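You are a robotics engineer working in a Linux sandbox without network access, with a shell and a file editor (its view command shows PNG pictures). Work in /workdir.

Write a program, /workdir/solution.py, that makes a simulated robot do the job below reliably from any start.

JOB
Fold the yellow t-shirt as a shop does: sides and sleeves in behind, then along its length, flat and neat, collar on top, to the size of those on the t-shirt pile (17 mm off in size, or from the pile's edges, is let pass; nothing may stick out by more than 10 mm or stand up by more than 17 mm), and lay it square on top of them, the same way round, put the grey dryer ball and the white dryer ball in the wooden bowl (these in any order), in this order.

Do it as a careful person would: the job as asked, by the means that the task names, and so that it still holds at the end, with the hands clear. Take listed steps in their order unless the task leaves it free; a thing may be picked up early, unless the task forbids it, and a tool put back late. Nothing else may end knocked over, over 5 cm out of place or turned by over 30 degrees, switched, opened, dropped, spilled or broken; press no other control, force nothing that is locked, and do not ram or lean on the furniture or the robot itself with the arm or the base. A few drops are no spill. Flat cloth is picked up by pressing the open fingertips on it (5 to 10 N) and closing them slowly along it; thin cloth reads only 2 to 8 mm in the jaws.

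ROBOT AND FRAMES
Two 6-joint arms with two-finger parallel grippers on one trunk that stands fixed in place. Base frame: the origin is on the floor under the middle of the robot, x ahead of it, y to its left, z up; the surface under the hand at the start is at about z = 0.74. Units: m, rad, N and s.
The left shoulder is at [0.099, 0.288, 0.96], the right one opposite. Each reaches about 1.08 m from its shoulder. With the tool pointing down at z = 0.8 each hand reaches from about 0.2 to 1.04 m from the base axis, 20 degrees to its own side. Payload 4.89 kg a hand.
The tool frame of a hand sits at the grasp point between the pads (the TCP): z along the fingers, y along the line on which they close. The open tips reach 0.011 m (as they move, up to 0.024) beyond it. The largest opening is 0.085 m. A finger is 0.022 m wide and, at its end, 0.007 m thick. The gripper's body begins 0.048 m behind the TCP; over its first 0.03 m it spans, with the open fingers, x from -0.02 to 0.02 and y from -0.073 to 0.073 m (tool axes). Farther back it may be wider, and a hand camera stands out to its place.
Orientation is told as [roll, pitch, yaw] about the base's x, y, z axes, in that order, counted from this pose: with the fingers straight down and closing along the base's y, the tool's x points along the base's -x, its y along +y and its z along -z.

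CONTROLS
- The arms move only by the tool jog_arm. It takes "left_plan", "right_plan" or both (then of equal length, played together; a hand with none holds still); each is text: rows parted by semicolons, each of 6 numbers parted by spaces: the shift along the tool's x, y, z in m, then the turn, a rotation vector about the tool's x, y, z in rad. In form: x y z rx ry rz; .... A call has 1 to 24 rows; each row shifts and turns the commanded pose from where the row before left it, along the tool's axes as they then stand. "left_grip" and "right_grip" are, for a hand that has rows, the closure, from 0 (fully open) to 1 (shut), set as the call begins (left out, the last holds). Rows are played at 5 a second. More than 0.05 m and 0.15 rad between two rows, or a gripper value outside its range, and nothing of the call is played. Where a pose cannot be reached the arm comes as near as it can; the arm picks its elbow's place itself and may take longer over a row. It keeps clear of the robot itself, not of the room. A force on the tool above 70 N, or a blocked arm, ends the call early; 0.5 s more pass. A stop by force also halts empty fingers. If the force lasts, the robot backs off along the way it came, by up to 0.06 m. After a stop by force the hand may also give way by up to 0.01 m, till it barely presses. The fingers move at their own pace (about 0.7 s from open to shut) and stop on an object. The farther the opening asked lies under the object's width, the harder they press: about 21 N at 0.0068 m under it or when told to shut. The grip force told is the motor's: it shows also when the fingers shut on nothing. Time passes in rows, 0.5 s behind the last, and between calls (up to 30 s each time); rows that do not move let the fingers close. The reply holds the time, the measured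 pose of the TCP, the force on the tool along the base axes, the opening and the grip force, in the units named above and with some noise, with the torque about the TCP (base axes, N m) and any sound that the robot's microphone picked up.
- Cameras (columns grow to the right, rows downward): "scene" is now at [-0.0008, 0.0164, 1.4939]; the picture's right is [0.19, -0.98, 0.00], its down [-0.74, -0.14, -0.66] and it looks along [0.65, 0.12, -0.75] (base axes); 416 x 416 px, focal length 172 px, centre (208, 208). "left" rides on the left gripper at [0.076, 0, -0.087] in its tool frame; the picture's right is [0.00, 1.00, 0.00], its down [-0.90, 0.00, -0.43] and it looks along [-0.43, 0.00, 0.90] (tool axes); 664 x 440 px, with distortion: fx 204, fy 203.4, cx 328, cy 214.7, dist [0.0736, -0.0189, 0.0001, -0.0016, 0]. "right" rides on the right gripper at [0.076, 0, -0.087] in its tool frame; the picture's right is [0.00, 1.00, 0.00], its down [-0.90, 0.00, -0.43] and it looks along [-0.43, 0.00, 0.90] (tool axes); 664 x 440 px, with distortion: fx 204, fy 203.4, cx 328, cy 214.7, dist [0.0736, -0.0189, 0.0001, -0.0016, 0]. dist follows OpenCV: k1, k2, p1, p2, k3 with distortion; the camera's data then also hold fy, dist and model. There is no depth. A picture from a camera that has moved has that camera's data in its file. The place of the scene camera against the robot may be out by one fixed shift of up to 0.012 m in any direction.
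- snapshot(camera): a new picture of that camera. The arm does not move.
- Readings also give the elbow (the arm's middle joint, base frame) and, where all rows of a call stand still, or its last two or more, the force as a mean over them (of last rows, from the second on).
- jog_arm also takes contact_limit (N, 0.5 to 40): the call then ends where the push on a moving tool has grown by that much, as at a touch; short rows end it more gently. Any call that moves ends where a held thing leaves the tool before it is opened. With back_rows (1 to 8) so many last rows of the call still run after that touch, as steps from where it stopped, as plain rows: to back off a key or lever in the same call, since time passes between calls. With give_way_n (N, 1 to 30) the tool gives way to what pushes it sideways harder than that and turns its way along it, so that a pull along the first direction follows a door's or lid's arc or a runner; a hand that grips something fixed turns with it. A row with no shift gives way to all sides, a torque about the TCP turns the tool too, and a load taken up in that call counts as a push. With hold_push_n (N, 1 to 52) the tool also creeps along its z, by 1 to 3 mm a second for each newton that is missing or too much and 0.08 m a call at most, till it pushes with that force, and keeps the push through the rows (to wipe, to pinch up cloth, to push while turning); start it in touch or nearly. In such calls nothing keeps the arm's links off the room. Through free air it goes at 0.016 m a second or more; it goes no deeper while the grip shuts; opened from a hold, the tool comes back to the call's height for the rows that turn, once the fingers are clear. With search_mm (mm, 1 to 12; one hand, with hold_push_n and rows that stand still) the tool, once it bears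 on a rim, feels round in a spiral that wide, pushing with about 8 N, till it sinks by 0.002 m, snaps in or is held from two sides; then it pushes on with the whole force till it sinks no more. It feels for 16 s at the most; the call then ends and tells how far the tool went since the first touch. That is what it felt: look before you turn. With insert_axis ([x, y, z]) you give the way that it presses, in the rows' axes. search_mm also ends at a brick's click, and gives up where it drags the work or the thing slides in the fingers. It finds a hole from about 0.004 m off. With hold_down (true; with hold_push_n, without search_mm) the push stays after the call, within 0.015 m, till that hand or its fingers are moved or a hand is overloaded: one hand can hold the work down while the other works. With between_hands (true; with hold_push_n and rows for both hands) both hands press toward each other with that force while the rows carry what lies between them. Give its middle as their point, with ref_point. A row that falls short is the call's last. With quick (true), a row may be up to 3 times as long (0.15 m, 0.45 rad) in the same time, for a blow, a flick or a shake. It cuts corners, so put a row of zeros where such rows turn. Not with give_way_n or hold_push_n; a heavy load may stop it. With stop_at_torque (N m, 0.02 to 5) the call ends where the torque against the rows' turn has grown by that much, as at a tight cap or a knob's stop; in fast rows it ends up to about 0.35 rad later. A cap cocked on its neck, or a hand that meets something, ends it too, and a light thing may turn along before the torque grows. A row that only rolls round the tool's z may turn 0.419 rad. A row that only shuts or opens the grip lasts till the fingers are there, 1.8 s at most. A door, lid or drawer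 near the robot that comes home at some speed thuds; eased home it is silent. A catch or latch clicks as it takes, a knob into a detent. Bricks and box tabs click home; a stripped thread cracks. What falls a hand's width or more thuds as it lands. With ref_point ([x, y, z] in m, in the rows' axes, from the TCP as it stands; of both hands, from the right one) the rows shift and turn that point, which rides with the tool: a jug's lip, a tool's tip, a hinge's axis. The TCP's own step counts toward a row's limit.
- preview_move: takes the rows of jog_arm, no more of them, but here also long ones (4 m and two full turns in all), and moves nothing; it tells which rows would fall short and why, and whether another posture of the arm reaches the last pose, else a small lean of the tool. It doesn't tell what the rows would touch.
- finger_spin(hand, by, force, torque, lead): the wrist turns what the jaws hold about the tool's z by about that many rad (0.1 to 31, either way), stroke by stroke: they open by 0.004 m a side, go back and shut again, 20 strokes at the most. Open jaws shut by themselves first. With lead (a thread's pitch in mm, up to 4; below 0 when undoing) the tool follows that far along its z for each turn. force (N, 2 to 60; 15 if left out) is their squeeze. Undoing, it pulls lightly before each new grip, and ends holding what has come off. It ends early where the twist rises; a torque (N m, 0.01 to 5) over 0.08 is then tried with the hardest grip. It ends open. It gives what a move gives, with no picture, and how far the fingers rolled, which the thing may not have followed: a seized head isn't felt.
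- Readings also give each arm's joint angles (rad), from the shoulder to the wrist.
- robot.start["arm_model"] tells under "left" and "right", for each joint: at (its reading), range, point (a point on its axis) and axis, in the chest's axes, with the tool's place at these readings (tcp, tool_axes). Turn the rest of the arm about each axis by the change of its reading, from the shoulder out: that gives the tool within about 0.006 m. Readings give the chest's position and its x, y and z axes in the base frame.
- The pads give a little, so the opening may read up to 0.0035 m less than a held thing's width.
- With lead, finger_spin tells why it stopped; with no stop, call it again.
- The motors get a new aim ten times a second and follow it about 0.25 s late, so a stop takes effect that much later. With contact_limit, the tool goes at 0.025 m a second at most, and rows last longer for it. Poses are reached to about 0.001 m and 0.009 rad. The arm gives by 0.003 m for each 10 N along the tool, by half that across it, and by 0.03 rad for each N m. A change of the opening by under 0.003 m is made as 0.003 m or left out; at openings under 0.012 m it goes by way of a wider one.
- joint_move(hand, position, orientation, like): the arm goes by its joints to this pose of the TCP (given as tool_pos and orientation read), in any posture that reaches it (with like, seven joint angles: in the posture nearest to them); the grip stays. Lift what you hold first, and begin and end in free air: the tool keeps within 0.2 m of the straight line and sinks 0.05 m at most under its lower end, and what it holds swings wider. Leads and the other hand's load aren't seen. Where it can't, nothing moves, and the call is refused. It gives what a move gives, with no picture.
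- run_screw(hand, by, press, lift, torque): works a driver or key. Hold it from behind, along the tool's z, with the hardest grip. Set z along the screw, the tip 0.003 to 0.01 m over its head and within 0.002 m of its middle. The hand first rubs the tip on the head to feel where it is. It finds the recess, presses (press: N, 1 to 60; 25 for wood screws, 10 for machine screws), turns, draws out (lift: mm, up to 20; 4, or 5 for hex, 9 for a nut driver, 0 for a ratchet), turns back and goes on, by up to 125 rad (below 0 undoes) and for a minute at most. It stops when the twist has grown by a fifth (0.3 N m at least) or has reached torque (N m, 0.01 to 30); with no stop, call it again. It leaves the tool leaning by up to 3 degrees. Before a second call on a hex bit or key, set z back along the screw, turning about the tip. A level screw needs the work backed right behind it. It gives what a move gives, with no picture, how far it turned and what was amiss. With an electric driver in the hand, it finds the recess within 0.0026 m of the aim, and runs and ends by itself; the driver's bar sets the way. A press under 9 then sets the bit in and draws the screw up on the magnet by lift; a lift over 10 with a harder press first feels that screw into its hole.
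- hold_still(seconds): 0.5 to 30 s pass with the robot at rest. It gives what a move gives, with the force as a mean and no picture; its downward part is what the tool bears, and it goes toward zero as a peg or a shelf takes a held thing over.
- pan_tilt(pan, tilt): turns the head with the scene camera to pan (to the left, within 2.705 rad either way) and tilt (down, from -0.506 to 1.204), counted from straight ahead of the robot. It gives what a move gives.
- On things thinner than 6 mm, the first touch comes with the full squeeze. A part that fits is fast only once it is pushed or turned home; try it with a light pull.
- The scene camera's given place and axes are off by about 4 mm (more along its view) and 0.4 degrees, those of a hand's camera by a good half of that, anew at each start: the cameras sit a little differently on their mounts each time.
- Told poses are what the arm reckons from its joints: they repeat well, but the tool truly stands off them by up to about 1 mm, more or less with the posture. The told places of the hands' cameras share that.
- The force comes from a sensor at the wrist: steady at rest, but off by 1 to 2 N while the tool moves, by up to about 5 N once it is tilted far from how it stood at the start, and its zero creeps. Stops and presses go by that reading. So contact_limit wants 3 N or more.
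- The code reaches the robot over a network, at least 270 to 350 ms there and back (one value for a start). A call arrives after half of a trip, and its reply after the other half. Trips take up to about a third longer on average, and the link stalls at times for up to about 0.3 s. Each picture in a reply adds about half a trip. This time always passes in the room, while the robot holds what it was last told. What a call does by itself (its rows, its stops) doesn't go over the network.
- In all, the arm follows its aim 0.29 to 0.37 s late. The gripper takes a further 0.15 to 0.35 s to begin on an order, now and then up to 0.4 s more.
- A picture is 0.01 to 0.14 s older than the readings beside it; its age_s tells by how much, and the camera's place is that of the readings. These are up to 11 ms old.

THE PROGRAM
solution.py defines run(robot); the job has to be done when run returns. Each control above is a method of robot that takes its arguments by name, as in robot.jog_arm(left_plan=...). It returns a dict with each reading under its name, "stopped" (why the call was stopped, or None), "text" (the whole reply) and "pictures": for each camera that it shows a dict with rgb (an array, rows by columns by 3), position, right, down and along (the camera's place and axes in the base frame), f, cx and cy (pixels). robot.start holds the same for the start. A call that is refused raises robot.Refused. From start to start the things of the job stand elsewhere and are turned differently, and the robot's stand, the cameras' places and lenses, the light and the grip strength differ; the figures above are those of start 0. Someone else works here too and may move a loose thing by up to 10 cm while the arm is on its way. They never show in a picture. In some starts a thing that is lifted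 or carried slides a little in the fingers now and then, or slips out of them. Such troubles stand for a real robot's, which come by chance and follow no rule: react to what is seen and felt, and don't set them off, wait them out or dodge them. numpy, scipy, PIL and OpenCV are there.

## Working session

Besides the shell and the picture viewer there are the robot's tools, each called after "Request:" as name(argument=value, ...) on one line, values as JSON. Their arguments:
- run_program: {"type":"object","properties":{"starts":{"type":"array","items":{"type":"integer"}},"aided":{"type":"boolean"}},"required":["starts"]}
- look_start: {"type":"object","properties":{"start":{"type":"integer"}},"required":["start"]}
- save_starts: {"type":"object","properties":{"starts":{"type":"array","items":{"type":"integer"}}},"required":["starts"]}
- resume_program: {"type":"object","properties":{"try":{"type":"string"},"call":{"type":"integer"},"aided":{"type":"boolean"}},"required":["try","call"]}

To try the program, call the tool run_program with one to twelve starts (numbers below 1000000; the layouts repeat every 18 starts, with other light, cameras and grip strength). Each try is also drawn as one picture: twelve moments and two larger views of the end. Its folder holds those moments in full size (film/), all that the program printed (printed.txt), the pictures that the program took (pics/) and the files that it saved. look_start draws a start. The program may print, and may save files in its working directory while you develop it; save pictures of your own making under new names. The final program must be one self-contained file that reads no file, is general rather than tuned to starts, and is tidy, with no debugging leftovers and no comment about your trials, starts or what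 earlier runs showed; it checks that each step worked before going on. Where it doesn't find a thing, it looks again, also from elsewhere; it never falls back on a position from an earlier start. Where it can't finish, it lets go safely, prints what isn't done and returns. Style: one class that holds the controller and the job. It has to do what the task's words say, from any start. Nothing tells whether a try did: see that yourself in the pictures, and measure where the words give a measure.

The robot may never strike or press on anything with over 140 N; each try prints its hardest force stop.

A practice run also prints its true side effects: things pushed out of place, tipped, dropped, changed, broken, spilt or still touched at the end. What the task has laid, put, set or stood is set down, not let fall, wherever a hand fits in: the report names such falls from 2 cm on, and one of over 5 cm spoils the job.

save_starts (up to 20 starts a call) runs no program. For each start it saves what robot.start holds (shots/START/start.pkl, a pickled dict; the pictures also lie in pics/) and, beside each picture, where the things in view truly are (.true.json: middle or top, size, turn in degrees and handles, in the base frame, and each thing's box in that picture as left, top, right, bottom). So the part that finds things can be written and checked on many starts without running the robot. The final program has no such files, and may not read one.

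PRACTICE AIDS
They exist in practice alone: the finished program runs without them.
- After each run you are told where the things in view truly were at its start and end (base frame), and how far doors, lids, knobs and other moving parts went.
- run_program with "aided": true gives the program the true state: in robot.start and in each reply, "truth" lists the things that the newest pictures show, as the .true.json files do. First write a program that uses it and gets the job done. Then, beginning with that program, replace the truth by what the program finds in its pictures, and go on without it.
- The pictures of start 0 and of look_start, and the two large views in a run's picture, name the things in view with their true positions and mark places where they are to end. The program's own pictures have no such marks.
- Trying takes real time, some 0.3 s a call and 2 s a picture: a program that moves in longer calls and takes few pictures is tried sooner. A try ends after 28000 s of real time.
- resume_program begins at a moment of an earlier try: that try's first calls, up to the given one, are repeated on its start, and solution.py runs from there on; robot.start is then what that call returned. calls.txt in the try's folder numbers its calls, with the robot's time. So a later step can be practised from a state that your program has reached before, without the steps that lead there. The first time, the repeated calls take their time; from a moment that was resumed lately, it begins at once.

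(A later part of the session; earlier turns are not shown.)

View /workdir/v/lefts.png

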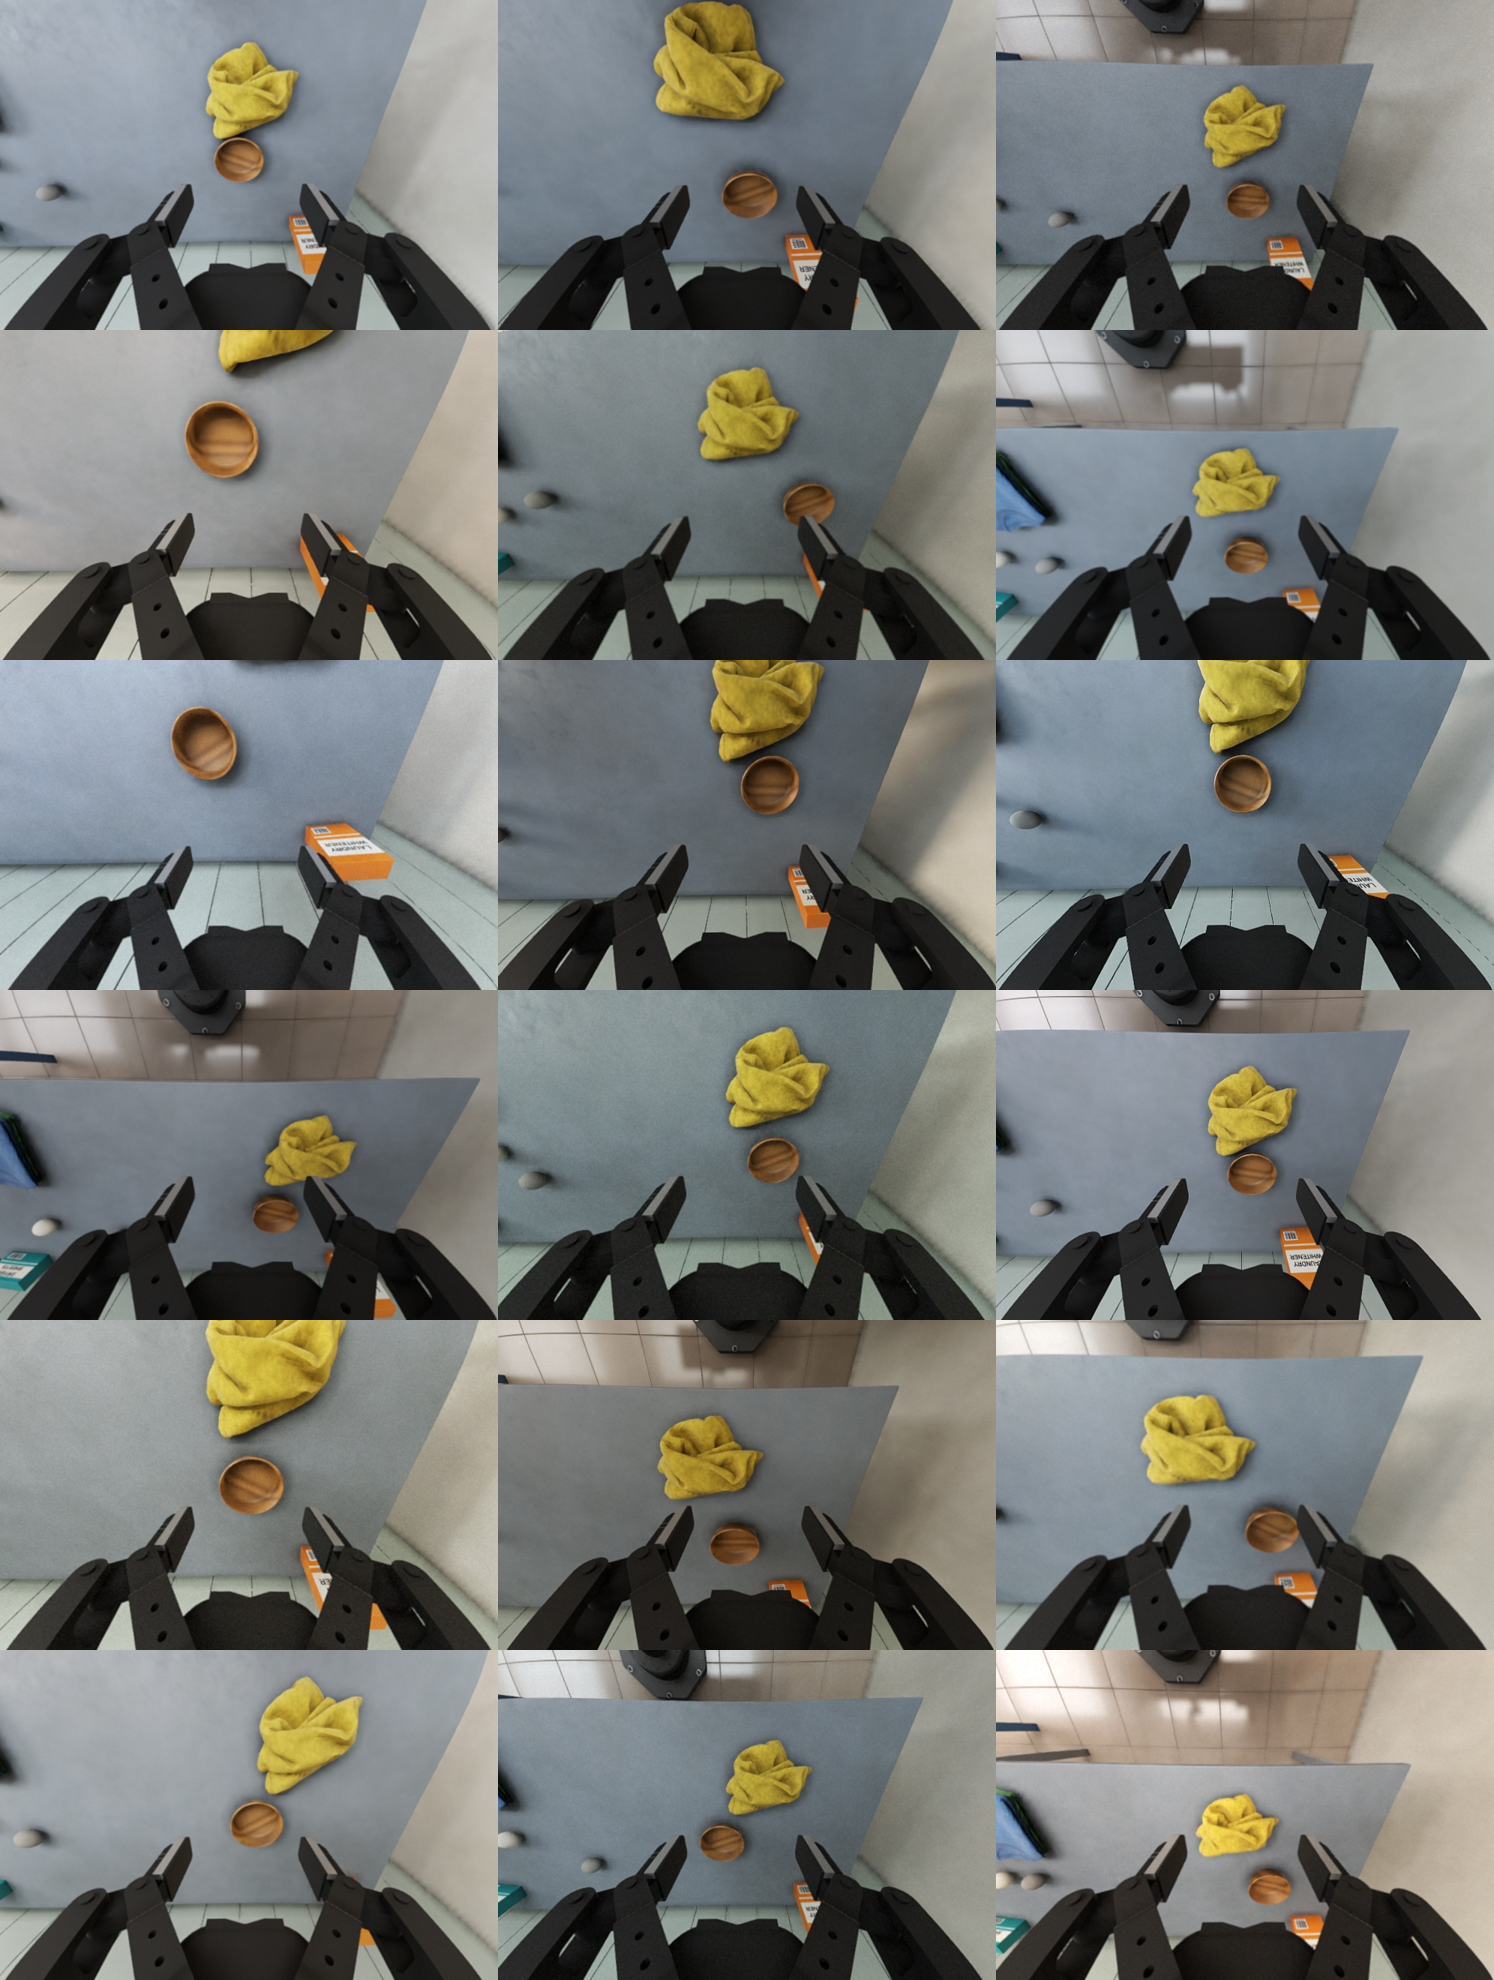

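```bash
cd /workdir; cat > lib.py <<'EOF'
import time
import numpy as np, cv2
from scipy.spatial.transform import Rotation as Rot, Slerp
R0 = np.diag([-1.0, 1.0, -1.0])
def rpy(r=0, p=0, y=0):
    return Rot.from_euler('xyz', [r, p, y]).as_matrix() @ R0
class Ctl:
    def __init__(s, robot):
        s.r = robot; s.last = robot.start
    def pose(s, h):
        return np.array(s.last[h+'_tool_pos'], float), rpy(*s.last[h+'_orientation'])
    def show(s, tag=''):
        L = s.last
        print(tag, 't', L['time_s'], L['stopped'], *[f"| {h[0]} {L[h+'_tool_pos']} {L[h+'_orientation']} F{L[h+'_wrist_force']} w{L[h+'_grip_width']} f{L[h+'_finger_force']}" for h in ('left','right')])
    def path(s, paths, grips={}, **kw):
        n = len(next(iter(paths.values())))
        for a in range(0, n, 24):
            args = dict(kw)
            for h, P in paths.items():
                p, R = s.pose(h) if a == 0 else P[a-1]
                rows = []
                for q, Q in P[a:a+24]:
                    rows.append(' '.join('%.5f' % v for v in np.r_[R.T @ (q-p), Rot.from_matrix(R.T @ Q).as_rotvec()]))
                    p, R = q, Q
                args[h+'_plan'] = '; '.join(rows)
                if h in grips: args[h+'_grip'] = grips[h]
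            s.last = s.r.jog_arm(**args)
            if s.last['stopped']: break
        return s.last
    def go(s, goals, step=0.045, turn=0.14, grips={}, nmin=1, **kw):
        n = nmin; seg = {}
        for h, (q, Q) in goals.items():
            p, R = s.pose(h)
            q = p if q is None else np.array(q, float); Q = R if Q is None else Q
            rv = Rot.from_matrix(R.T @ Q).as_rotvec()
            seg[h] = p, R, q, rv
            n = max(n, int(np.ceil(np.linalg.norm(q-p)/step)), int(np.ceil(np.linalg.norm(rv)/turn)))
        return s.path({h: [(p+(q-p)*k/n, R @ Rot.from_rotvec(rv*k/n).as_matrix()) for k in range(1, n+1)] for h, (p, R, q, rv) in seg.items()}, grips, **kw)
    def snap(s, cam):
        s.last = s.r.snapshot(camera=cam)
        return s.last['pictures'][cam]
EOF
cat > solution.py <<'EOF'
import os, time, sys
print(os.getcwd(), os.listdir('.'), os.path.exists('/workdir/lib.py'))
EOF
cat lib.py >> solution.py
cat >> solution.py <<'EOF'
def run(robot):
    c = Ctl(robot)
    t=time.time()
    print(robot.start.get('truth'))
    c.go({'left':([0.50,0.42,1.0],rpy())}); c.show(); print(time.time()-t, c.last['pictures'].keys(), c.last.keys())
    print(c.last['text'])
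    c.snap('left'); print(time.time()-t, c.last.keys())
    c.go({'left':([0.49,0.42,0.83],rpy())}); c.show(); print(time.time()-t)
    c.go({'left':([0.49,0.42,0.74],rpy())},contact_limit=5); c.show(); print(time.time()-t)
    print(c.last['text'])
    c.go({'left':(None,None)},grips={'left':1},nmin=5); c.show(); print(time.time()-t)
    c.go({'left':([0.5,0.2,1.3],rpy()),'right':([0.5,-0.2,1.1],rpy(1.2,0,0))}); c.show(); print(time.time()-t)
    c.snap('left');c.snap('right');c.snap('scene');print(time.time()-t)
    print(c.last.get('truth'))
EOF
```

```text
(no output)
```

Request:
run_program(starts=[0], aided=true)

```text
start 0: the program crashed; ended at 2 s after 2 calls; force stops 0; side effects: none; picture: runs/003_start0/film.png
truly, at the start (base frame, m): yellow t-shirt middle [0.494, 0.42, 0.766], its own corners (two of the hem, then the upper outer ends) [[0.513, 0.415, 0.741], [0.472, 0.468, 0.741], [0.446, 0.502, 0.745], [0.568, 0.355, 0.741]], the middle of its top edge [0.48, 0.534, 0.741], 24% lying open; grey dryer ball middle [0.778, -0.198, 0.765], turned -91.0 degrees; bowl top [0.662, 0.4, 0.746], turned -110.0 degrees; white dryer ball middle [0.672, -0.347, 0.765], turned -103.0 degrees; folded blue t-shirt middle [0.473, -0.317, 0.771], turned -90.0 degrees; wooden bowl middle [0.662, 0.4, 0.763], turned -110.0 degrees; folded green t-shirt middle [0.472, -0.326, 0.75], turned -93.0 degrees
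truly, at the end (base frame, m): yellow t-shirt middle [0.494, 0.42, 0.766], its own corners (two of the hem, then the upper outer ends) [[0.513, 0.415, 0.741], [0.472, 0.468, 0.741], [0.446, 0.502, 0.745], [0.568, 0.355, 0.741]], the middle of its top edge [0.48, 0.534, 0.741], 24% lying open; grey dryer ball middle [0.778, -0.198, 0.765], turned -91.0 degrees; bowl top [0.662, 0.4, 0.746], turned -110.0 degrees; white dryer ball middle [0.672, -0.347, 0.765], turned -103.0 degrees; wooden bowl middle [0.662, 0.4, 0.763], turned -110.0 degrees; folded blue t-shirt middle [0.473, -0.317, 0.771], turned -90.0 degrees; folded green t-shirt middle [0.472, -0.326, 0.75], turned -93.0 degrees
.662, 0.4, 0.763], 'size': [0.144, 0.14, 0.046], 'yaw': -110.0, 'tilt': 0, 'foot_top_z': [0.74, 0.786]}, {'name': 'folded green t-shirt', 'centre': [0.472, -0.326, 0.75], 'size': [0.189, 0.229, 0.021], 'yaw': -93.0, 'tilt': 0, 'foot_top_z': [0.738, 0.762]}]
 t 1.4 None | l [0.4998, 0.4206, 0.9998] [0.002, -0.002, 0.0] F[-0.1, -0.2, 0.5] w0.0851 f0.0 | r [0.5519, -0.0943, 1.0419] [0.002, 0.002, 0.0] F[0.1, -0.3, 0.1] w0.0851 f0.0
1.735799789428711 dict_keys([]) dict_keys(['stopped', 'text', 'time_s', 'left_tool_pos', 'left_orientation', 'left_wrist_force', 'left_torque', 'left_grip_width', 'left_finger_force', 'left_joint angles', 'left_elbow', 'right_tool_pos', 'right_orientation', 'right_wrist_force', 'right_torque', 'right_grip_width', 'right_finger_force', 'right_joint angles', 'right_elbow', "left joints allow a turn about the tool's z of", 'chest position', 'chest axes', 'head pan, tilt', 'truth', 'pictures'])
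time_s: 1.4
left_tool_pos: [0.4998, 0.4206, 0.9998]
left_orientation: [0.002, -0.002, 0.0]
left_wrist_force: [-0.1, -0.2, 0.5]
left_torque: [0.04, -0.01, 0.0]
left_grip_width: 0.0851
left_finger_force: 0.0
left_joint angles: [-0.311, -0.11, 0.0, 2.049, 1.939, 1.571, -0.311]
left_elbow: [0.0172, 0.3991, 1.3821]
right_tool_pos: [0.5519, -0.0943, 1.0419]
right_orientation: [0.002, 0.002, 0.0]
right_wrist_force: [0.1, -0.3, 0.1]
right_torque: [0.04, 0.01, 0.0]
right_grip_width: 0.0851
right_finger_force: 0.0
right_joint angles: [0.354, 0.222, 0.0, 1.583, 1.803, 1.569, 0.356]
right_elbow: [0.1451, -0.381, 1.375]
left joints allow a turn about the tool's z of: [2.618, -3.316]
chest position: [0.0, 0.0, 0.96]
chest axes: [[1.0, 0.0, 0.0001], [0.0, 1.0, 0.0], [-0.0001, 0.0, 1.0]]
head pan, tilt: [0.19, 0.852]
3.4757721424102783 dict_keys(['stopped', 'text', 'taken', 'truth', 'pictures'])
Traceback (most recent call last):
  File "solution.py", line 51, in run
    c.go({'left':([0.49,0.42,0.83],rpy())}); c.show(); print(time.time()-t)
    ~~~~^^^^^^^^^^^^^^^^^^^^^^^^^^^^^^^^^^^
  File "solution.py", line 35, in go
    p, R = s.pose(h)
           ~~~~~~^^^
  File "solution.py", line 13, in pose
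    return np.array(s.last[h+'_tool_pos'], float), rpy(*s.last[h+'_orientation'])
                    ~~~~~~^^^^^^^^^^^^^^^
KeyError: 'left_tool_pos'
```

```bash
cd /workdir; head -c 300 runs/003_start0/printed.txt; ls runs/003_start0 runs/003_start0/pics; cat runs/003_start0/calls.txt
python3 - <<'EOF'
for f in ['lib.py','solution.py']:
    s=open(f).read()
    s=s.replace("""        s.last = s.r.snapshot(camera=cam)
        return s.last['pictures'][cam]""","""        s.shot = s.r.snapshot(camera=cam)
        return s.shot['pictures'][cam]""").replace("    print(robot.start.get('truth'))\n","").replace("    print(c.last['text'])\n    c.snap","    c.snap")
    open(f,'w').write(s)
EOF
```

```text
/workdir/runs/003_start0 ['.link', 'solution.py', 'printed.txt', 'pics'] True
[{'name': 'yellow t-shirt', 'centre': [0.494, 0.42, 0.766], 'corners': [[0.603, 0.341, 0.747], [0.515, 0.532, 0.748], [0.379, 0.442, 0.745], [0.441, 0.334, 0.771]], 'top_z': 0.813, 'own_corners': [[0.513, 0.415, 0.741], [0runs/003_start0:
calls.txt
film
film.png
pics
printed.txt
solution.py

runs/003_start0/pics:
000_left.json
000_left.png
000_right.json
000_right.png
000_scene.json
000_scene.png
002_left.json
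002_left.png
1 1.4 s jog_arm
2 1.8 s snapshot
```

Request:
run_program(starts=[0], aided=true)

```text
start 0: the program ran to its end; ended at 17 s after 9 calls; force stops 0; side effects: sk tee is still touched; picture: runs/004_start0/film.png
truly, at the start (base frame, m): yellow t-shirt middle [0.494, 0.42, 0.766], its own corners (two of the hem, then the upper outer ends) [[0.513, 0.415, 0.741], [0.472, 0.468, 0.741], [0.446, 0.502, 0.745], [0.568, 0.355, 0.741]], the middle of its top edge [0.48, 0.534, 0.741], 24% lying open; grey dryer ball middle [0.778, -0.198, 0.765], turned -91.0 degrees; bowl top [0.662, 0.4, 0.746], turned -110.0 degrees; white dryer ball middle [0.672, -0.347, 0.765], turned -103.0 degrees; folded blue t-shirt middle [0.473, -0.317, 0.771], turned -90.0 degrees; wooden bowl middle [0.662, 0.4, 0.763], turned -110.0 degrees; folded green t-shirt middle [0.472, -0.326, 0.75], turned -93.0 degrees
truly, at the end (base frame, m): yellow t-shirt middle [0.505, 0.202, 1.255], its own corners (two of the hem, then the upper outer ends) [[0.526, 0.203, 1.257], [0.487, 0.205, 1.199], [0.457, 0.236, 1.209], [0.566, 0.183, 1.209]], the middle of its top edge [0.495, 0.266, 1.178], 16% lying open; grey dryer ball middle [0.778, -0.198, 0.765], turned -91.0 degrees; bowl top [0.662, 0.4, 0.746], turned -110.0 degrees; white dryer ball middle [0.672, -0.347, 0.765], turned -103.0 degrees; folded blue t-shirt middle [0.473, -0.317, 0.771], turned -90.0 degrees; folded green t-shirt middle [0.472, -0.326, 0.75], turned -93.0 degrees
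-0.0943, 1.0418] [0.0, 0.002, 0.0] F[0.1, -0.2, 0.5] w0.0851 f0.3
37.67352294921875
time_s: 7.6
left_tool_pos: [0.4909, 0.4202, 0.7688]
left_orientation: [-0.004, -0.002, 0.0]
left_wrist_force: [-0.2, -0.6, 3.0]
left_torque: [0.11, 0.07, -0.02]
left_grip_width: 0.0851
left_finger_force: 0.1
left_joint angles: [-0.319, 0.326, 0.0, 2.358, 2.684, 1.567, -0.319]
left_elbow: [0.191, 0.4559, 1.363]
right_tool_pos: [0.5522, -0.0943, 1.0418]
right_orientation: [0.0, 0.002, 0.0]
right_wrist_force: [0.1, -0.2, 0.5]
right_torque: [0.02, 0.01, -0.02]
right_grip_width: 0.0851
right_finger_force: 0.3
right_joint angles: [0.354, 0.222, 0.0, 1.583, 1.803, 1.569, 0.356]
right_elbow: [0.1451, -0.381, 1.375]
left joints allow a turn about the tool's z of: [2.618, -3.316]
chest position: [0.0002, 0.0, 0.96]
chest axes: [[1.0, 0.0, -0.0001], [0.0, 1.0, 0.0], [0.0001, 0.0, 1.0]]
head pan, tilt: [0.19, 0.852]
stopped in row 2 (left hand): the force on the tool changed by as much as was asked; the commanded pose now lies on the row's line, as far along as the tool got
 t 11.6 None | l [0.4924, 0.421, 0.7762] [0.012, -0.004, -0.002] F[-0.2, 3.4, 24.4] w0.0241 f17.8 | r [0.5516, -0.0946, 1.0421] [0.002, 0.002, 0.0] F[0.0, -0.2, 0.4] w0.0851 f0.0
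106.1448187828064
 t 15.5 None | l [0.5007, 0.2073, 1.2943] [-0.012, 0.005, 0.005] F[0.3, 0.2, -0.6] w0.0185 f20.0 | r [0.4998, -0.1994, 1.1] [1.199, 0.0, 0.0] F[0.0, -1.9, -1.6] w0.0851 f0.0
163.71666407585144
188.72638964653015
[{'name': 'yellow t-shirt', 'centre': [0.504, 0.203, 1.255], 'corners': [[0.585, 0.228, 1.271], [0.401, 0.243, 1.231], [0.41, 0.175, 1.251], [0.571, 0.136, 1.227]], 'top_z': 1.312, 'own_corners': [[0.526, 0.203, 1.257], [0.487, 0.206, 1.199], [0.457, 0.237, 1.209], [0.565, 0.184, 1.209]], 'lies_open': 0.16, 'neck': [0.494, 0.269, 1.179]}, {'name': 'grey dryer ball', 'centre': [0.778, -0.198, 0.765], 'size': [0.052, 0.049, 0.049], 'yaw': -91.0, 'tilt': 0, 'foot_top_z': [0.74, 0.789]}, {'name': 'bowl', 'top': [0.662, 0.4, 0.746], 'size': [0.086, 0.086], 'yaw': -110.0}, {'name': 'white dryer ball', 'centre': [0.672, -0.347, 0.765], 'size': [0.052, 0.049, 0.049], 'yaw': -103.0, 'tilt': 0, 'foot_top_z': [0.74, 0.789]}, {'name': 'folded blue t-shirt', 'centre': [0.473, -0.317, 0.771], 'size': [0.189, 0.229, 0.021], 'yaw': -90.0, 'tilt': 0, 'foot_top_z': [0.761, 0.782]}, {'name': 'folded green t-shirt', 'centre': [0.472, -0.326, 0.75], 'size': [0.189, 0.229, 0.021], 'yaw': -93.0, 'tilt': 0, 'foot_top_z': [0.738, 0.762]}]
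```

View /workdir/runs/004_start0/film.png

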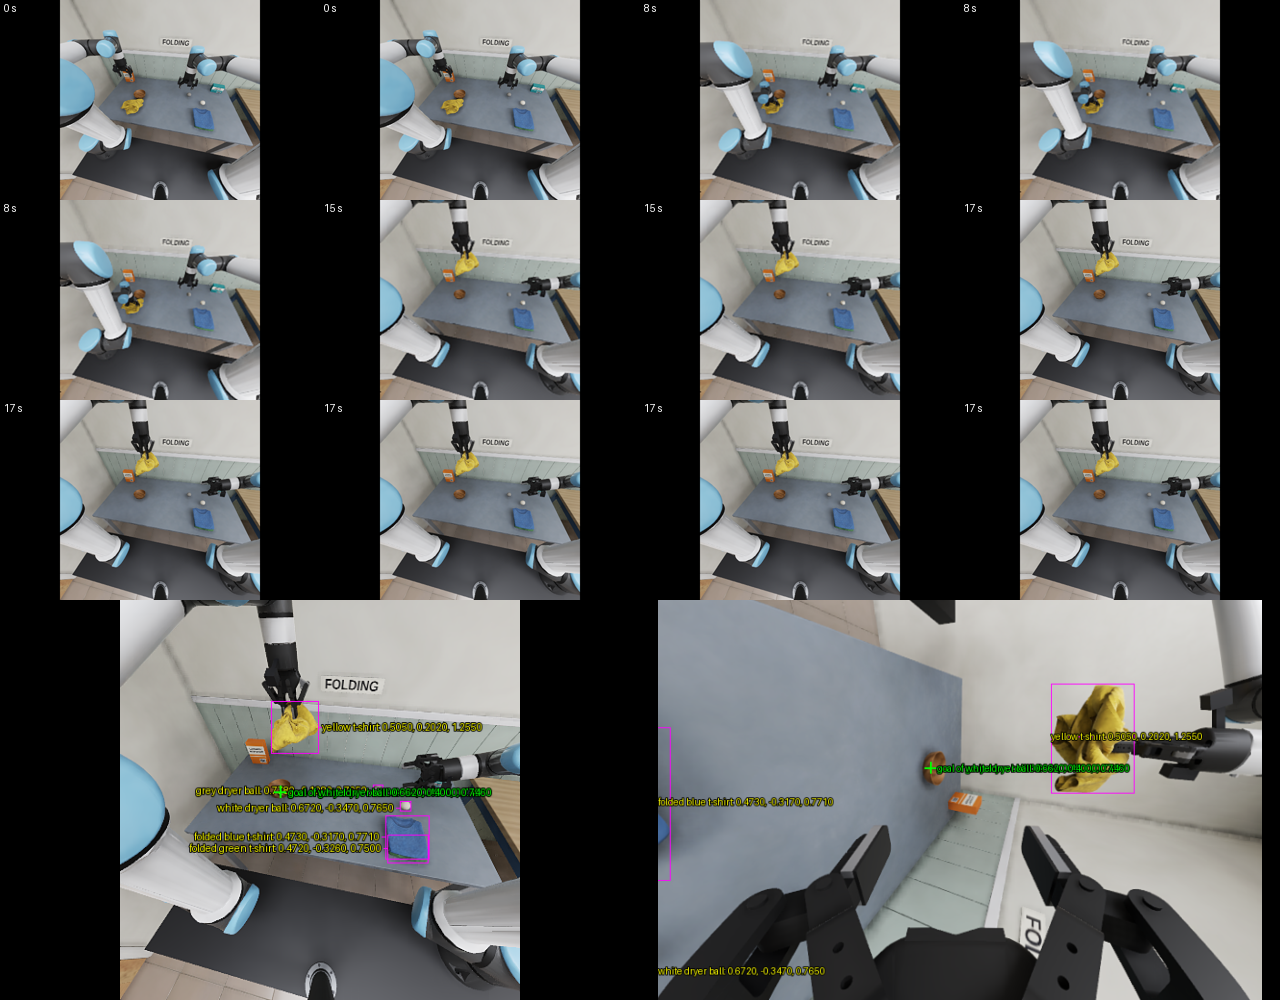

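```bash
cd /workdir; grep -E '^ t |^[0-9]' runs/004_start0/printed.txt | cut -c1-150; ls runs/004_start0/pics runs/004_start0/film; cat runs/004_start0/calls.txt
```

```text
 t 1.4 None | l [0.4992, 0.4204, 1.0003] [0.002, -0.002, 0.0] F[0.4, 0.0, 0.8] w0.0851 f0.0 | r [0.5519, -0.0944, 1.0419] [0.002, 0.002, 0.0] F[0.0, -
1.588747501373291 dict_keys([]) dict_keys(['stopped', 'text', 'time_s', 'left_tool_pos', 'left_orientation', 'left_wrist_force', 'left_torque', 'left_
3.2261364459991455 dict_keys(['stopped', 'text', 'time_s', 'left_tool_pos', 'left_orientation', 'left_wrist_force', 'left_torque', 'left_grip_width', 
 t 3.8 None | l [0.4901, 0.4192, 0.8298] [0.002, 0.002, 0.0] F[0.3, -0.2, 0.5] w0.0851 f0.2 | r [0.552, -0.0944, 1.0419] [0.0, 0.002, 0.0] F[0.5, -0.6
5.470695734024048
 t 7.6 stopped in row 2 (left hand): the force on the tool changed by as much as was asked; the commanded pose now lies on the row's line, as far alon
37.67352294921875
 t 11.6 None | l [0.4924, 0.421, 0.7762] [0.012, -0.004, -0.002] F[-0.2, 3.4, 24.4] w0.0241 f17.8 | r [0.5516, -0.0946, 1.0421] [0.002, 0.002, 0.0] F[
106.1448187828064
 t 15.5 None | l [0.5007, 0.2073, 1.2943] [-0.012, 0.005, 0.005] F[0.3, 0.2, -0.6] w0.0185 f20.0 | r [0.4998, -0.1994, 1.1] [1.199, 0.0, 0.0] F[0.0, -
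163.71666407585144
188.72638964653015
runs/004_start0/film:
00_0s.png
01_0s.png
02_8s.png
03_8s.png
04_8s.png
05_15s.png
06_15s.png
07_17s.png
08_17s.png
09_17s.png
10_17s.png
11_17s.png

runs/004_start0/pics:
000_left.json
000_left.png
000_right.json
000_right.png
000_scene.json
000_scene.png
002_left.json
002_left.png
009_left.json
009_left.png
010_right.json
010_right.png
011_scene.json
011_scene.png
1 1.4 s jog_arm
2 1.8 s snapshot
3 3.8 s jog_arm
4 7.6 s jog_arm
5 11.6 s jog_arm
6 15.5 s jog_arm
7 15.8 s snapshot
8 16.4 s snapshot
9 16.9 s snapshot
```

```bash
cd /workdir; which gcc g++ cc clang tcc rustc go as ld; pip list 2>/dev/null | head -40; lscpu | grep -E 'Model name|Flags' | cut -c1-900
python3 -c "
from PIL import Image
a=Image.open('runs/004_start0/pics/002_left.png').crop((200,0,480,280)).resize((840,840),Image.LANCZOS)
b=Image.open('shots/0/pics/000_right.png').crop((60,0,280,220)).resize((840,840),Image.LANCZOS)
W=Image.new('RGB',(1680,840));W.paste(a,(0,0));W.paste(b,(840,0));W.save('v/a.png')"
```

```text
which: no gcc in (/usr/local/sbin:/usr/local/bin:/usr/sbin:/usr/bin:/sbin:/bin)
which: no g++ in (/usr/local/sbin:/usr/local/bin:/usr/sbin:/usr/bin:/sbin:/bin)
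which: no cc in (/usr/local/sbin:/usr/local/bin:/usr/sbin:/usr/bin:/sbin:/bin)
which: no clang in (/usr/local/sbin:/usr/local/bin:/usr/sbin:/usr/bin:/sbin:/bin)
which: no tcc in (/usr/local/sbin:/usr/local/bin:/usr/sbin:/usr/bin:/sbin:/bin)
which: no rustc in (/usr/local/sbin:/usr/local/bin:/usr/sbin:/usr/bin:/sbin:/bin)
which: no go in (/usr/local/sbin:/usr/local/bin:/usr/sbin:/usr/bin:/sbin:/bin)
which: no as in (/usr/local/sbin:/usr/local/bin:/usr/sbin:/usr/bin:/sbin:/bin)
which: no ld in (/usr/local/sbin:/usr/local/bin:/usr/sbin:/usr/bin:/sbin:/bin)
bash: lscpu: command not found
```

View /workdir/v/a.png

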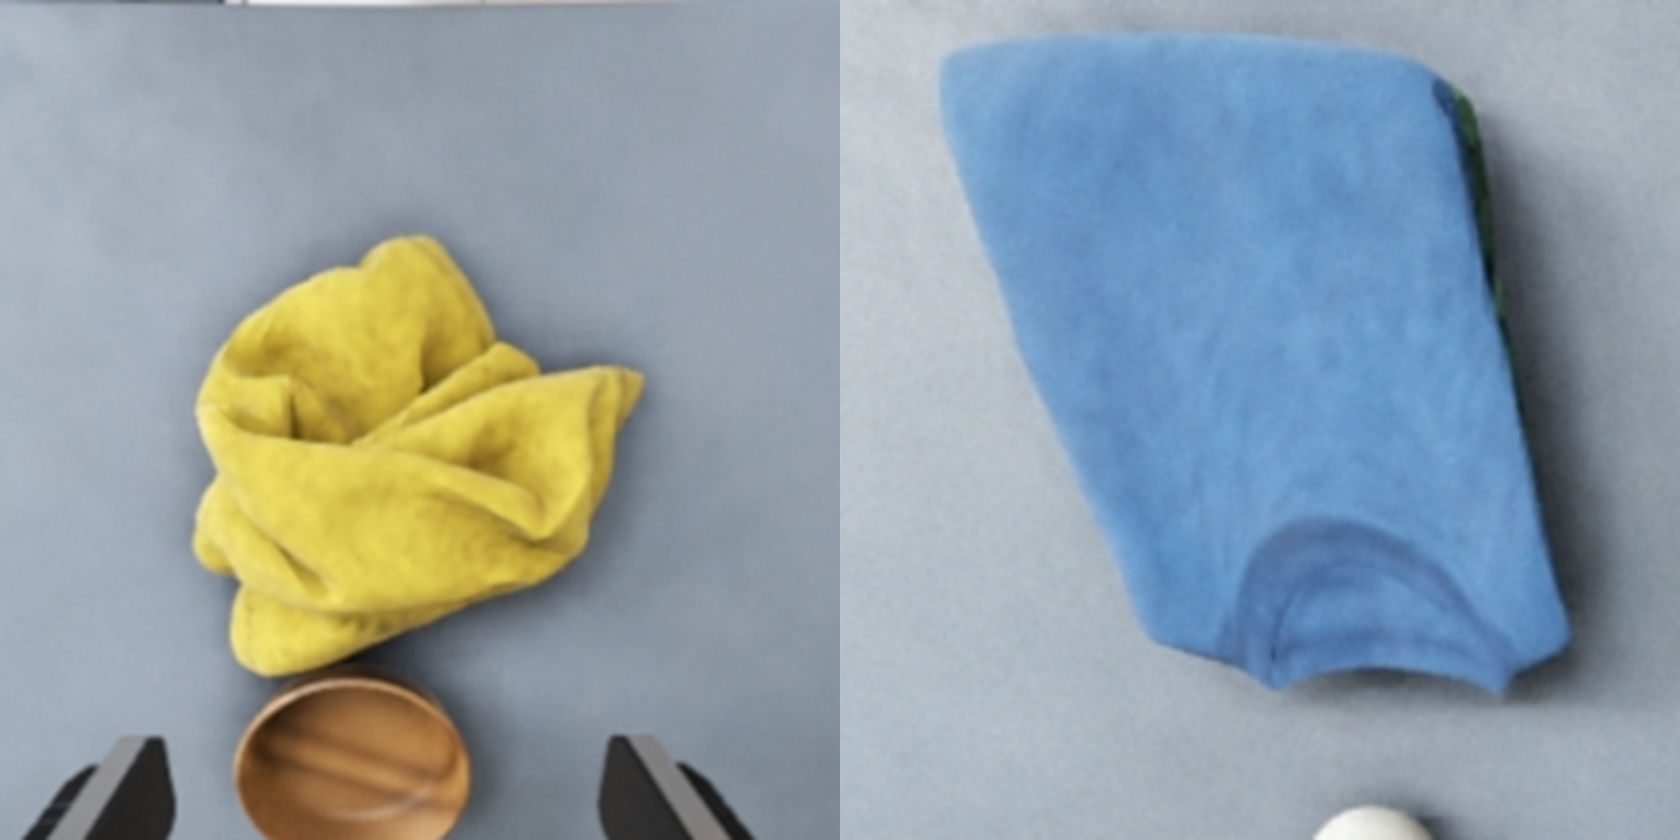

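```bash
cd /workdir; cat >> lib.py <<'EOF'
def project(pic, P):
    d = np.asarray(P, float) - pic['position']
    z = d @ pic['along']; zz = np.maximum(z, 1e-3)
    x = d @ pic['right'] / zz; y = d @ pic['down'] / zz
    r2 = x*x + y*y
    ok = (z > 0.01)
    if pic.get('dist') is not None:
        k1, k2, p1, p2, k3 = pic['dist']
        ok &= r2 < 4.2
        g = 1 + k1*r2 + k2*r2**2 + k3*r2**3
        x, y = x*g + 2*p1*x*y + p2*(r2+2*x*x), y*g + p1*(r2+2*y*y) + 2*p2*x*y
    u = np.where(ok, x*pic['f'] + pic['cx'] - 0.5, -1e4); v = np.where(ok, y*pic.get('fy', pic['f']) + pic['cy'] - 0.5, -1e4)
    return np.stack([u, v], -1)
def rays(pic, uv):
    uv = np.asarray(uv, float).reshape(-1, 2) + 0.5
    K = np.array([[pic['f'], 0, pic['cx']], [0, pic.get('fy', pic['f']), pic['cy']], [0, 0, 1]])
    D = np.asarray(pic['dist'], float) if pic.get('dist') is not None else np.zeros(5)
    n = cv2.undistortPointsIter(uv[:, None], K, D, None, None, (3, 30, 1e-6))[:, 0]
    return n[:, :1]*pic['right'] + n[:, 1:]*pic['down'] + np.asarray(pic['along'])
def on_plane(pic, uv, z):
    d = rays(pic, uv); o = np.asarray(pic['position'])
    return o + d*((z-o[2])/d[:, 2:])
def yellow(rgb):
    h = cv2.cvtColor(cv2.GaussianBlur(rgb, (0, 0), 0.8), cv2.COLOR_RGB2HSV)
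    m = ((h[..., 0] >= 20) & (h[..., 0] <= 36) & (h[..., 1] > 110) & (h[..., 2] > 50)).astype(np.uint8)
    m = cv2.morphologyEx(m, cv2.MORPH_OPEN, np.ones((3, 3), np.uint8))
    n, lab, st, _ = cv2.connectedComponentsWithStats(m)
    if n < 2: return m*0
    return (lab == 1+np.argmax(st[1:, 4])).astype(np.uint8)
def tee(reply):
    for t in reply.get('truth', []):
        if t['name'] == 'yellow t-shirt': return t
EOF
cat > body.py <<'EOF'
def run(robot):
    c = Ctl(robot); t0 = time.time()
    def log(tag):
        c.show('%s [%.0f]' % (tag, time.time()-t0))
    T = tee(robot.start); C = np.array(T['centre'])
    mode = {494: 0, 574: 1, 592: 2}[int(round(C[0]*1000))]
    c.go({'left': ([C[0]+0.03, C[1], 1.0], rpy())})
    pic = c.snap('left'); m = yellow(pic['rgb'])
    cont = max(cv2.findContours(m, cv2.RETR_EXTERNAL, cv2.CHAIN_APPROX_NONE)[0], key=len)[:, 0]
    P = on_plane(pic, cont, 0.747); mid = P.mean(0)
    if mode == 0: d = np.array([0.8, -0.6, 0])
    if mode == 1: d = np.array([-0.1, 1, 0])
    if mode == 2: d = np.array([-1, 0.2, 0])
    tip = P[np.argmax(P @ d)]; u = (tip-mid)/np.linalg.norm(tip-mid)
    g = tip - 0.02*u
    yaw = np.arctan2(u[1], u[0]); yaw = (yaw+np.pi/2) % np.pi - np.pi/2
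    print(mode, tip, g, yaw)
    c.go({'left': ([g[0], g[1], 0.80], rpy(0, 0, yaw))}, grips={'left': 0.5}); log('over')
    c.go({'left': ([g[0], g[1], 0.755], None)}, contact_limit=5); log('touch')
    c.go({'left': (None, None)}, grips={'left': 1}, nmin=2); log('shut')
    c.go({'left': ([g[0], g[1], 1.0], None)}); log('up')
    c.go({'left': ([0.55, 0.15, 1.38], rpy()), 'right': ([0.55, -0.22, 1.08], rpy(0, 0, np.pi/2) @ Rot.from_rotvec([0, 1.2, 0]).as_matrix())}); log('hang')
    c.snap('right'); print(tee(c.shot)); log('end')
EOF
cat lib.py body.py > solution.py
python3 -c "
from lib import *
R=rpy(0, 0, np.pi/2) @ Rot.from_rotvec([0, 1.2, 0]).as_matrix(); print(R.round(2)); print(R@[-0.43,0,0.9])
R=rpy(0, 0, np.pi/2) @ Rot.from_rotvec([0, -1.2, 0]).as_matrix(); print(R.round(2)); print(R@[-0.43,0,0.9])
"
```

```text
[[-0.   -1.   -0.  ]
 [-0.36  0.   -0.93]
 [ 0.93  0.   -0.36]]
[-1.51661204e-16 -6.83021343e-01 -7.26898786e-01]
[[-0.   -1.    0.  ]
 [-0.36  0.    0.93]
 [-0.93  0.   -0.36]]
[2.20856447e-16 9.94649012e-01 7.46548279e-02]
```

```bash
cd /workdir; sed -i 's/\[0, 1.2, 0\]/[0, -1.1, 0]/' body.py; cat lib.py body.py > solution.py
```

```text
(no output)
```

Request:
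run_program(starts=[0,4,10], aided=true)

```text
start 0: the program ran to its end; ended at 16 s after 8 calls; force stops 0; side effects: sk tee is still touched; picture: runs/005_start0/film.png
truly, at the start (base frame, m): yellow t-shirt middle [0.494, 0.42, 0.766], its own corners (two of the hem, then the upper outer ends) [[0.513, 0.415, 0.741], [0.472, 0.468, 0.741], [0.446, 0.502, 0.745], [0.568, 0.355, 0.741]], the middle of its top edge [0.48, 0.534, 0.741], 24% lying open; grey dryer ball middle [0.778, -0.198, 0.765], turned -91.0 degrees; bowl top [0.662, 0.4, 0.746], turned -110.0 degrees; white dryer ball middle [0.672, -0.347, 0.765], turned -103.0 degrees; folded blue t-shirt middle [0.473, -0.317, 0.771], turned -90.0 degrees; wooden bowl middle [0.662, 0.4, 0.763], turned -110.0 degrees; folded green t-shirt middle [0.472, -0.326, 0.75], turned -93.0 degrees
truly, at the end (base frame, m): yellow t-shirt middle [0.517, 0.156, 1.155], its own corners (two of the hem, then the upper outer ends) [[0.595, 0.143, 1.109], [0.472, 0.126, 0.949], [0.47, 0.2, 0.946], [0.532, 0.15, 1.361]], the middle of its top edge [0.563, 0.181, 1.156], 12% lying open; grey dryer ball middle [0.778, -0.198, 0.765], turned -91.0 degrees; bowl top [0.702, 0.417, 0.746], turned -112.0 degrees; white dryer ball middle [0.672, -0.347, 0.765], turned -103.0 degrees; folded blue t-shirt middle [0.473, -0.317, 0.771], turned -90.0 degrees; folded green t-shirt middle [0.472, -0.326, 0.75], turned -93.0 degrees
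0 [0.5975334  0.33771384 0.747     ] [0.58171384 0.34995073 0.747     ] -0.6583901572755961
over [12] t 4.0 None | l [0.5818, 0.3488, 0.8024] [0.0, 0.0, -0.653] F[-2.7, 1.2, 6.0] w0.0437 f0.5 | r [0.552, -0.0945, 1.042] [0.0, 0.002, 0.0] F[0.1, -0.3, -0.1] w0.0851 f0.0
touch [42] t 6.7 stopped in row 2 (left hand): the force on the tool changed by as much as was asked; the commanded pose now lies on the row's line, as far along as the tool got | l [0.5816, 0.3492, 0.7648] [-0.007, -0.004, -0.656] F[-2.0, -1.8, 9.0] w0.0381 f4.0 | r [0.552, -0.0944, 1.0419] [0.0, 0.002, 0.0] F[0.0, 0.2, -0.3] w0.0851 f0.1
shut [78] t 9.3 None | l [0.5822, 0.3492, 0.7668] [-0.003, -0.002, -0.656] F[-1.6, -0.1, 5.8] w0.0073 f17.9 | r [0.5519, -0.0944, 1.0419] [0.0, 0.002, 0.0] F[0.2, 0.1, 0.1] w0.0851 f0.1
up [109] t 11.5 None | l [0.5804, 0.35, 0.9983] [-0.002, -0.003, -0.656] F[0.0, 0.0, -0.2] w0.0073 f17.7 | r [0.552, -0.0943, 1.0418] [0.0, 0.002, 0.0] F[-0.2, 0.3, -0.3] w0.0851 f0.0
hang [150] t 15.3 None | l [0.5505, 0.1496, 1.3799] [0.001, 0.002, -0.004] F[0.3, -0.4, -0.4] w0.0067 f16.8 | r [0.5498, -0.2203, 1.0802] [-0.012, -1.103, 1.579] F[-0.3, -1.4, -1.0] w0.0851 f0.1
{'name': 'yellow t-shirt', 'centre': [0.517, 0.155, 1.156], 'corners': [[0.596, 0.15, 1.11], [0.521, 0.228, 1.049], [0.462, 0.099, 0.976], [0.503, 0.064, 1.03]], 'top_z': 1.378, 'own_corners': [[0.596, 0.15, 1.11], [0.477, 0.121, 0.949], [0.47, 0.189, 0.945], [0.532, 0.15, 1.361]], 'lies_open': 0.12, 'neck': [0.562, 0.181, 1.156]}
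end [157] t 15.3 None | l [0.5505, 0.1496, 1.3799] [0.001, 0.002, -0.004] F[0.3, -0.4, -0.4] w0.0067 f16.8 | r [0.5498, -0.2203, 1.0802] [-0.012, -1.103, 1.579] F[-0.3, -1.4, -1.0] w0.0851 f0.1

start 4: the program ran to its end; ended at 17 s after 8 calls; force stops 0; side effects: sk tee is still touched; picture: runs/005_start4/film.png
truly, at the start (base frame, m): yellow t-shirt middle [0.574, 0.255, 0.766], its own corners (two of the hem, then the upper outer ends) [[0.591, 0.246, 0.741], [0.565, 0.308, 0.741], [0.548, 0.346, 0.745], [0.63, 0.173, 0.741]], the middle of its top edge [0.589, 0.369, 0.741], 24% lying open; grey dryer ball middle [0.782, -0.323, 0.765], turned -82.0 degrees; bowl top [0.796, 0.45, 0.746], turned -63.0 degrees; white dryer ball middle [0.837, -0.48, 0.765], turned -106.0 degrees; folded blue t-shirt middle [0.574, -0.441, 0.771], turned -94.0 degrees; wooden bowl middle [0.796, 0.45, 0.763], turned -63.0 degrees; folded green t-shirt middle [0.572, -0.454, 0.75], turned -97.0 degrees
truly, at the end (base frame, m): yellow t-shirt middle [0.585, 0.15, 1.187], its own corners (two of the hem, then the upper outer ends) [[0.612, 0.184, 0.97], [0.57, 0.171, 1.008], [0.555, 0.101, 1.2], [0.535, 0.189, 1.108]], the middle of its top edge [0.544, 0.141, 1.341], 11% lying open; grey dryer ball middle [0.782, -0.323, 0.765], turned -82.0 degrees; bowl top [0.796, 0.45, 0.746], turned -63.0 degrees; white dryer ball middle [0.837, -0.48, 0.765], turned -106.0 degrees; folded blue t-shirt middle [0.574, -0.441, 0.771], turned -94.0 degrees; folded green t-shirt middle [0.572, -0.454, 0.75], turned -97.0 degrees
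1 [0.55724511 0.39376399 0.747     ] [0.55876273 0.37382165 0.747     ] -1.4948424579987432
over [16] t 5.2 None | l [0.5592, 0.3741, 0.7997] [-0.005, -0.002, -1.496] F[0.4, 0.0, 0.0] w0.0428 f0.2 | r [0.5869, -0.1767, 1.0751] [0.0, 0.0, 0.0] F[0.0, 0.0, -0.1] w0.0851 f0.1
touch [34] t 7.8 stopped in row 1 (left hand): the force on the tool changed by as much as was asked; the commanded pose now lies on the row's line, as far along as the tool got | l [0.5594, 0.3741, 0.7654] [-0.003, -0.002, -1.494] F[-1.0, 0.1, 2.4] w0.0428 f0.2 | r [0.5868, -0.1768, 1.0751] [0.0, 0.0, 0.0] F[0.4, -0.2, 0.2] w0.0851 f0.0
shut [63] t 10.0 None | l [0.5592, 0.3741, 0.7669] [0.003, -0.002, -1.494] F[1.1, 0.1, 5.1] w0.0036 f37.5 | r [0.5867, -0.1769, 1.0752] [0.0, 0.0, 0.0] F[0.3, -0.4, -0.1] w0.0851 f0.0
up [96] t 12.3 None | l [0.5586, 0.3735, 0.9981] [-0.002, -0.002, -1.494] F[-0.1, 0.1, -0.9] w0.0036 f37.7 | r [0.5867, -0.1768, 1.0751] [0.0, 0.0, 0.0] F[-0.1, -0.8, 0.2] w0.0851 f0.0
hang [149] t 16.1 None | l [0.5503, 0.1489, 1.3799] [-0.002, 0.007, -0.007] F[-0.1, 0.0, -1.2] w0.0036 f37.4 | r [0.5504, -0.22, 1.0803] [-0.009, -1.1, 1.576] F[-2.4, -1.3, 1.8] w0.0851 f0.0
{'name': 'yellow t-shirt', 'centre': [0.584, 0.146, 1.187], 'corners': [[0.648, 0.212, 1.091], [0.532, 0.224, 1.105], [0.561, 0.077, 1.02], [0.623, 0.069, 1.033]], 'top_z': 1.384, 'own_corners': [[0.611, 0.176, 0.969], [0.569, 0.163, 1.008], [0.555, 0.098, 1.201], [0.534, 0.184, 1.108]], 'lies_open': 0.1, 'neck': [0.543, 0.141, 1.341]}
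end [157] t 16.1 None | l [0.5503, 0.1489, 1.3799] [-0.002, 0.007, -0.007] F[-0.1, 0.0, -1.2] w0.0036 f37.4 | r [0.5504, -0.22, 1.0803] [-0.009, -1.1, 1.576] F[-2.4, -1.3, 1.8] w0.0851 f0.0

start 10: the program ran to its end; ended at 17 s after 8 calls; force stops 0; side effects: sk tee is still touched; picture: runs/005_start10/film.png
truly, at the start (base frame, m): yellow t-shirt middle [0.592, 0.344, 0.766], its own corners (two of the hem, then the upper outer ends) [[0.61, 0.337, 0.741], [0.576, 0.395, 0.741], [0.554, 0.431, 0.745], [0.659, 0.271, 0.741]], the middle of its top edge [0.592, 0.459, 0.741], 24% lying open; grey dryer ball middle [0.855, -0.326, 0.765], turned -70.0 degrees; bowl top [0.784, 0.364, 0.746], turned -64.0 degrees; white dryer ball middle [0.767, -0.392, 0.765], turned -119.0 degrees; wooden bowl middle [0.784, 0.364, 0.763], turned -64.0 degrees; folded blue t-shirt middle [0.563, -0.463, 0.771], turned -92.0 degrees
truly, at the end (base frame, m): yellow t-shirt middle [0.578, 0.147, 1.151], its own corners (two of the hem, then the upper outer ends) [[0.574, 0.22, 1.229], [0.543, 0.19, 1.306], [0.665, 0.146, 1.03], [0.531, 0.148, 0.971]], the middle of its top edge [0.601, 0.162, 0.989], 10% lying open; grey dryer ball middle [0.855, -0.326, 0.765], turned -70.0 degrees; bowl top [0.784, 0.364, 0.746], turned -64.0 degrees; white dryer ball middle [0.767, -0.392, 0.765], turned -119.0 degrees; folded blue t-shirt middle [0.563, -0.463, 0.771], turned -92.0 degrees; folded green t-shirt middle [0.561, -0.474, 0.75], turned -95.0 degrees
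2 [0.4774803 0.3684719 0.747    ] [0.4969896  0.36406883 0.747     ] -0.22197159961040658
over [12] t 4.1 None | l [0.4971, 0.3646, 0.8003] [0.002, 0.0, -0.22] F[-0.6, -0.2, 0.0] w0.0428 f0.0 | r [0.5806, -0.13, 1.0439] [0.0, 0.0, 0.0] F[0.2, -0.1, 0.1] w0.0853 f0.0
touch [33] t 6.9 stopped in row 2 (left hand): the force on the tool changed by as much as was asked; the commanded pose now lies on the row's line, as far along as the tool got | l [0.4979, 0.3649, 0.7664] [0.0, -0.002, -0.22] F[-0.2, 0.8, 3.4] w0.0428 f0.4 | r [0.5806, -0.13, 1.0438] [0.0, 0.0, 0.0] F[0.2, -0.2, -0.2] w0.0853 f0.0
shut [68] t 9.4 None | l [0.4975, 0.364, 0.7684] [0.005, -0.003, -0.222] F[0.3, -0.4, 7.1] w0.006 f18.4 | r [0.5806, -0.13, 1.0439] [0.0, 0.0, 0.0] F[0.2, -0.1, -0.1] w0.0853 f0.1
up [96] t 11.6 None | l [0.4971, 0.3651, 0.9978] [0.002, 0.0, -0.222] F[-0.2, -0.3, -0.8] w0.0052 f33.1 | r [0.5808, -0.1298, 1.0438] [0.0, 0.0, 0.0] F[-0.5, 0.2, -0.2] w0.0853 f0.0
hang [138] t 15.8 None | l [0.5507, 0.1502, 1.3795] [0.005, 0.002, -0.002] F[0.0, -0.2, -0.9] w0.0052 f33.3 | r [0.5505, -0.2205, 1.08] [0.003, -1.1, 1.566] F[0.2, -0.5, -1.1] w0.0853 f0.1
{'name': 'yellow t-shirt', 'centre': [0.576, 0.152, 1.151], 'corners': [[0.665, 0.14, 1.05], [0.568, 0.231, 1.229], [0.515, 0.182, 0.982], [0.554, 0.09, 0.993]], 'top_z': 1.374, 'own_corners': [[0.575, 0.222, 1.23], [0.544, 0.191, 1.306], [0.654, 0.141, 1.027], [0.527, 0.166, 0.972]], 'lies_open': 0.1, 'neck': [0.598, 0.17, 0.989]}
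end [144] t 15.8 None | l [0.5507, 0.1502, 1.3795] [0.005, 0.002, -0.002] F[0.0, -0.2, -0.9] w0.0052 f33.3 | r [0.5505, -0.2205, 1.08] [0.003, -1.1, 1.566] F[0.2, -0.5, -1.1] w0.0853 f0.1
```

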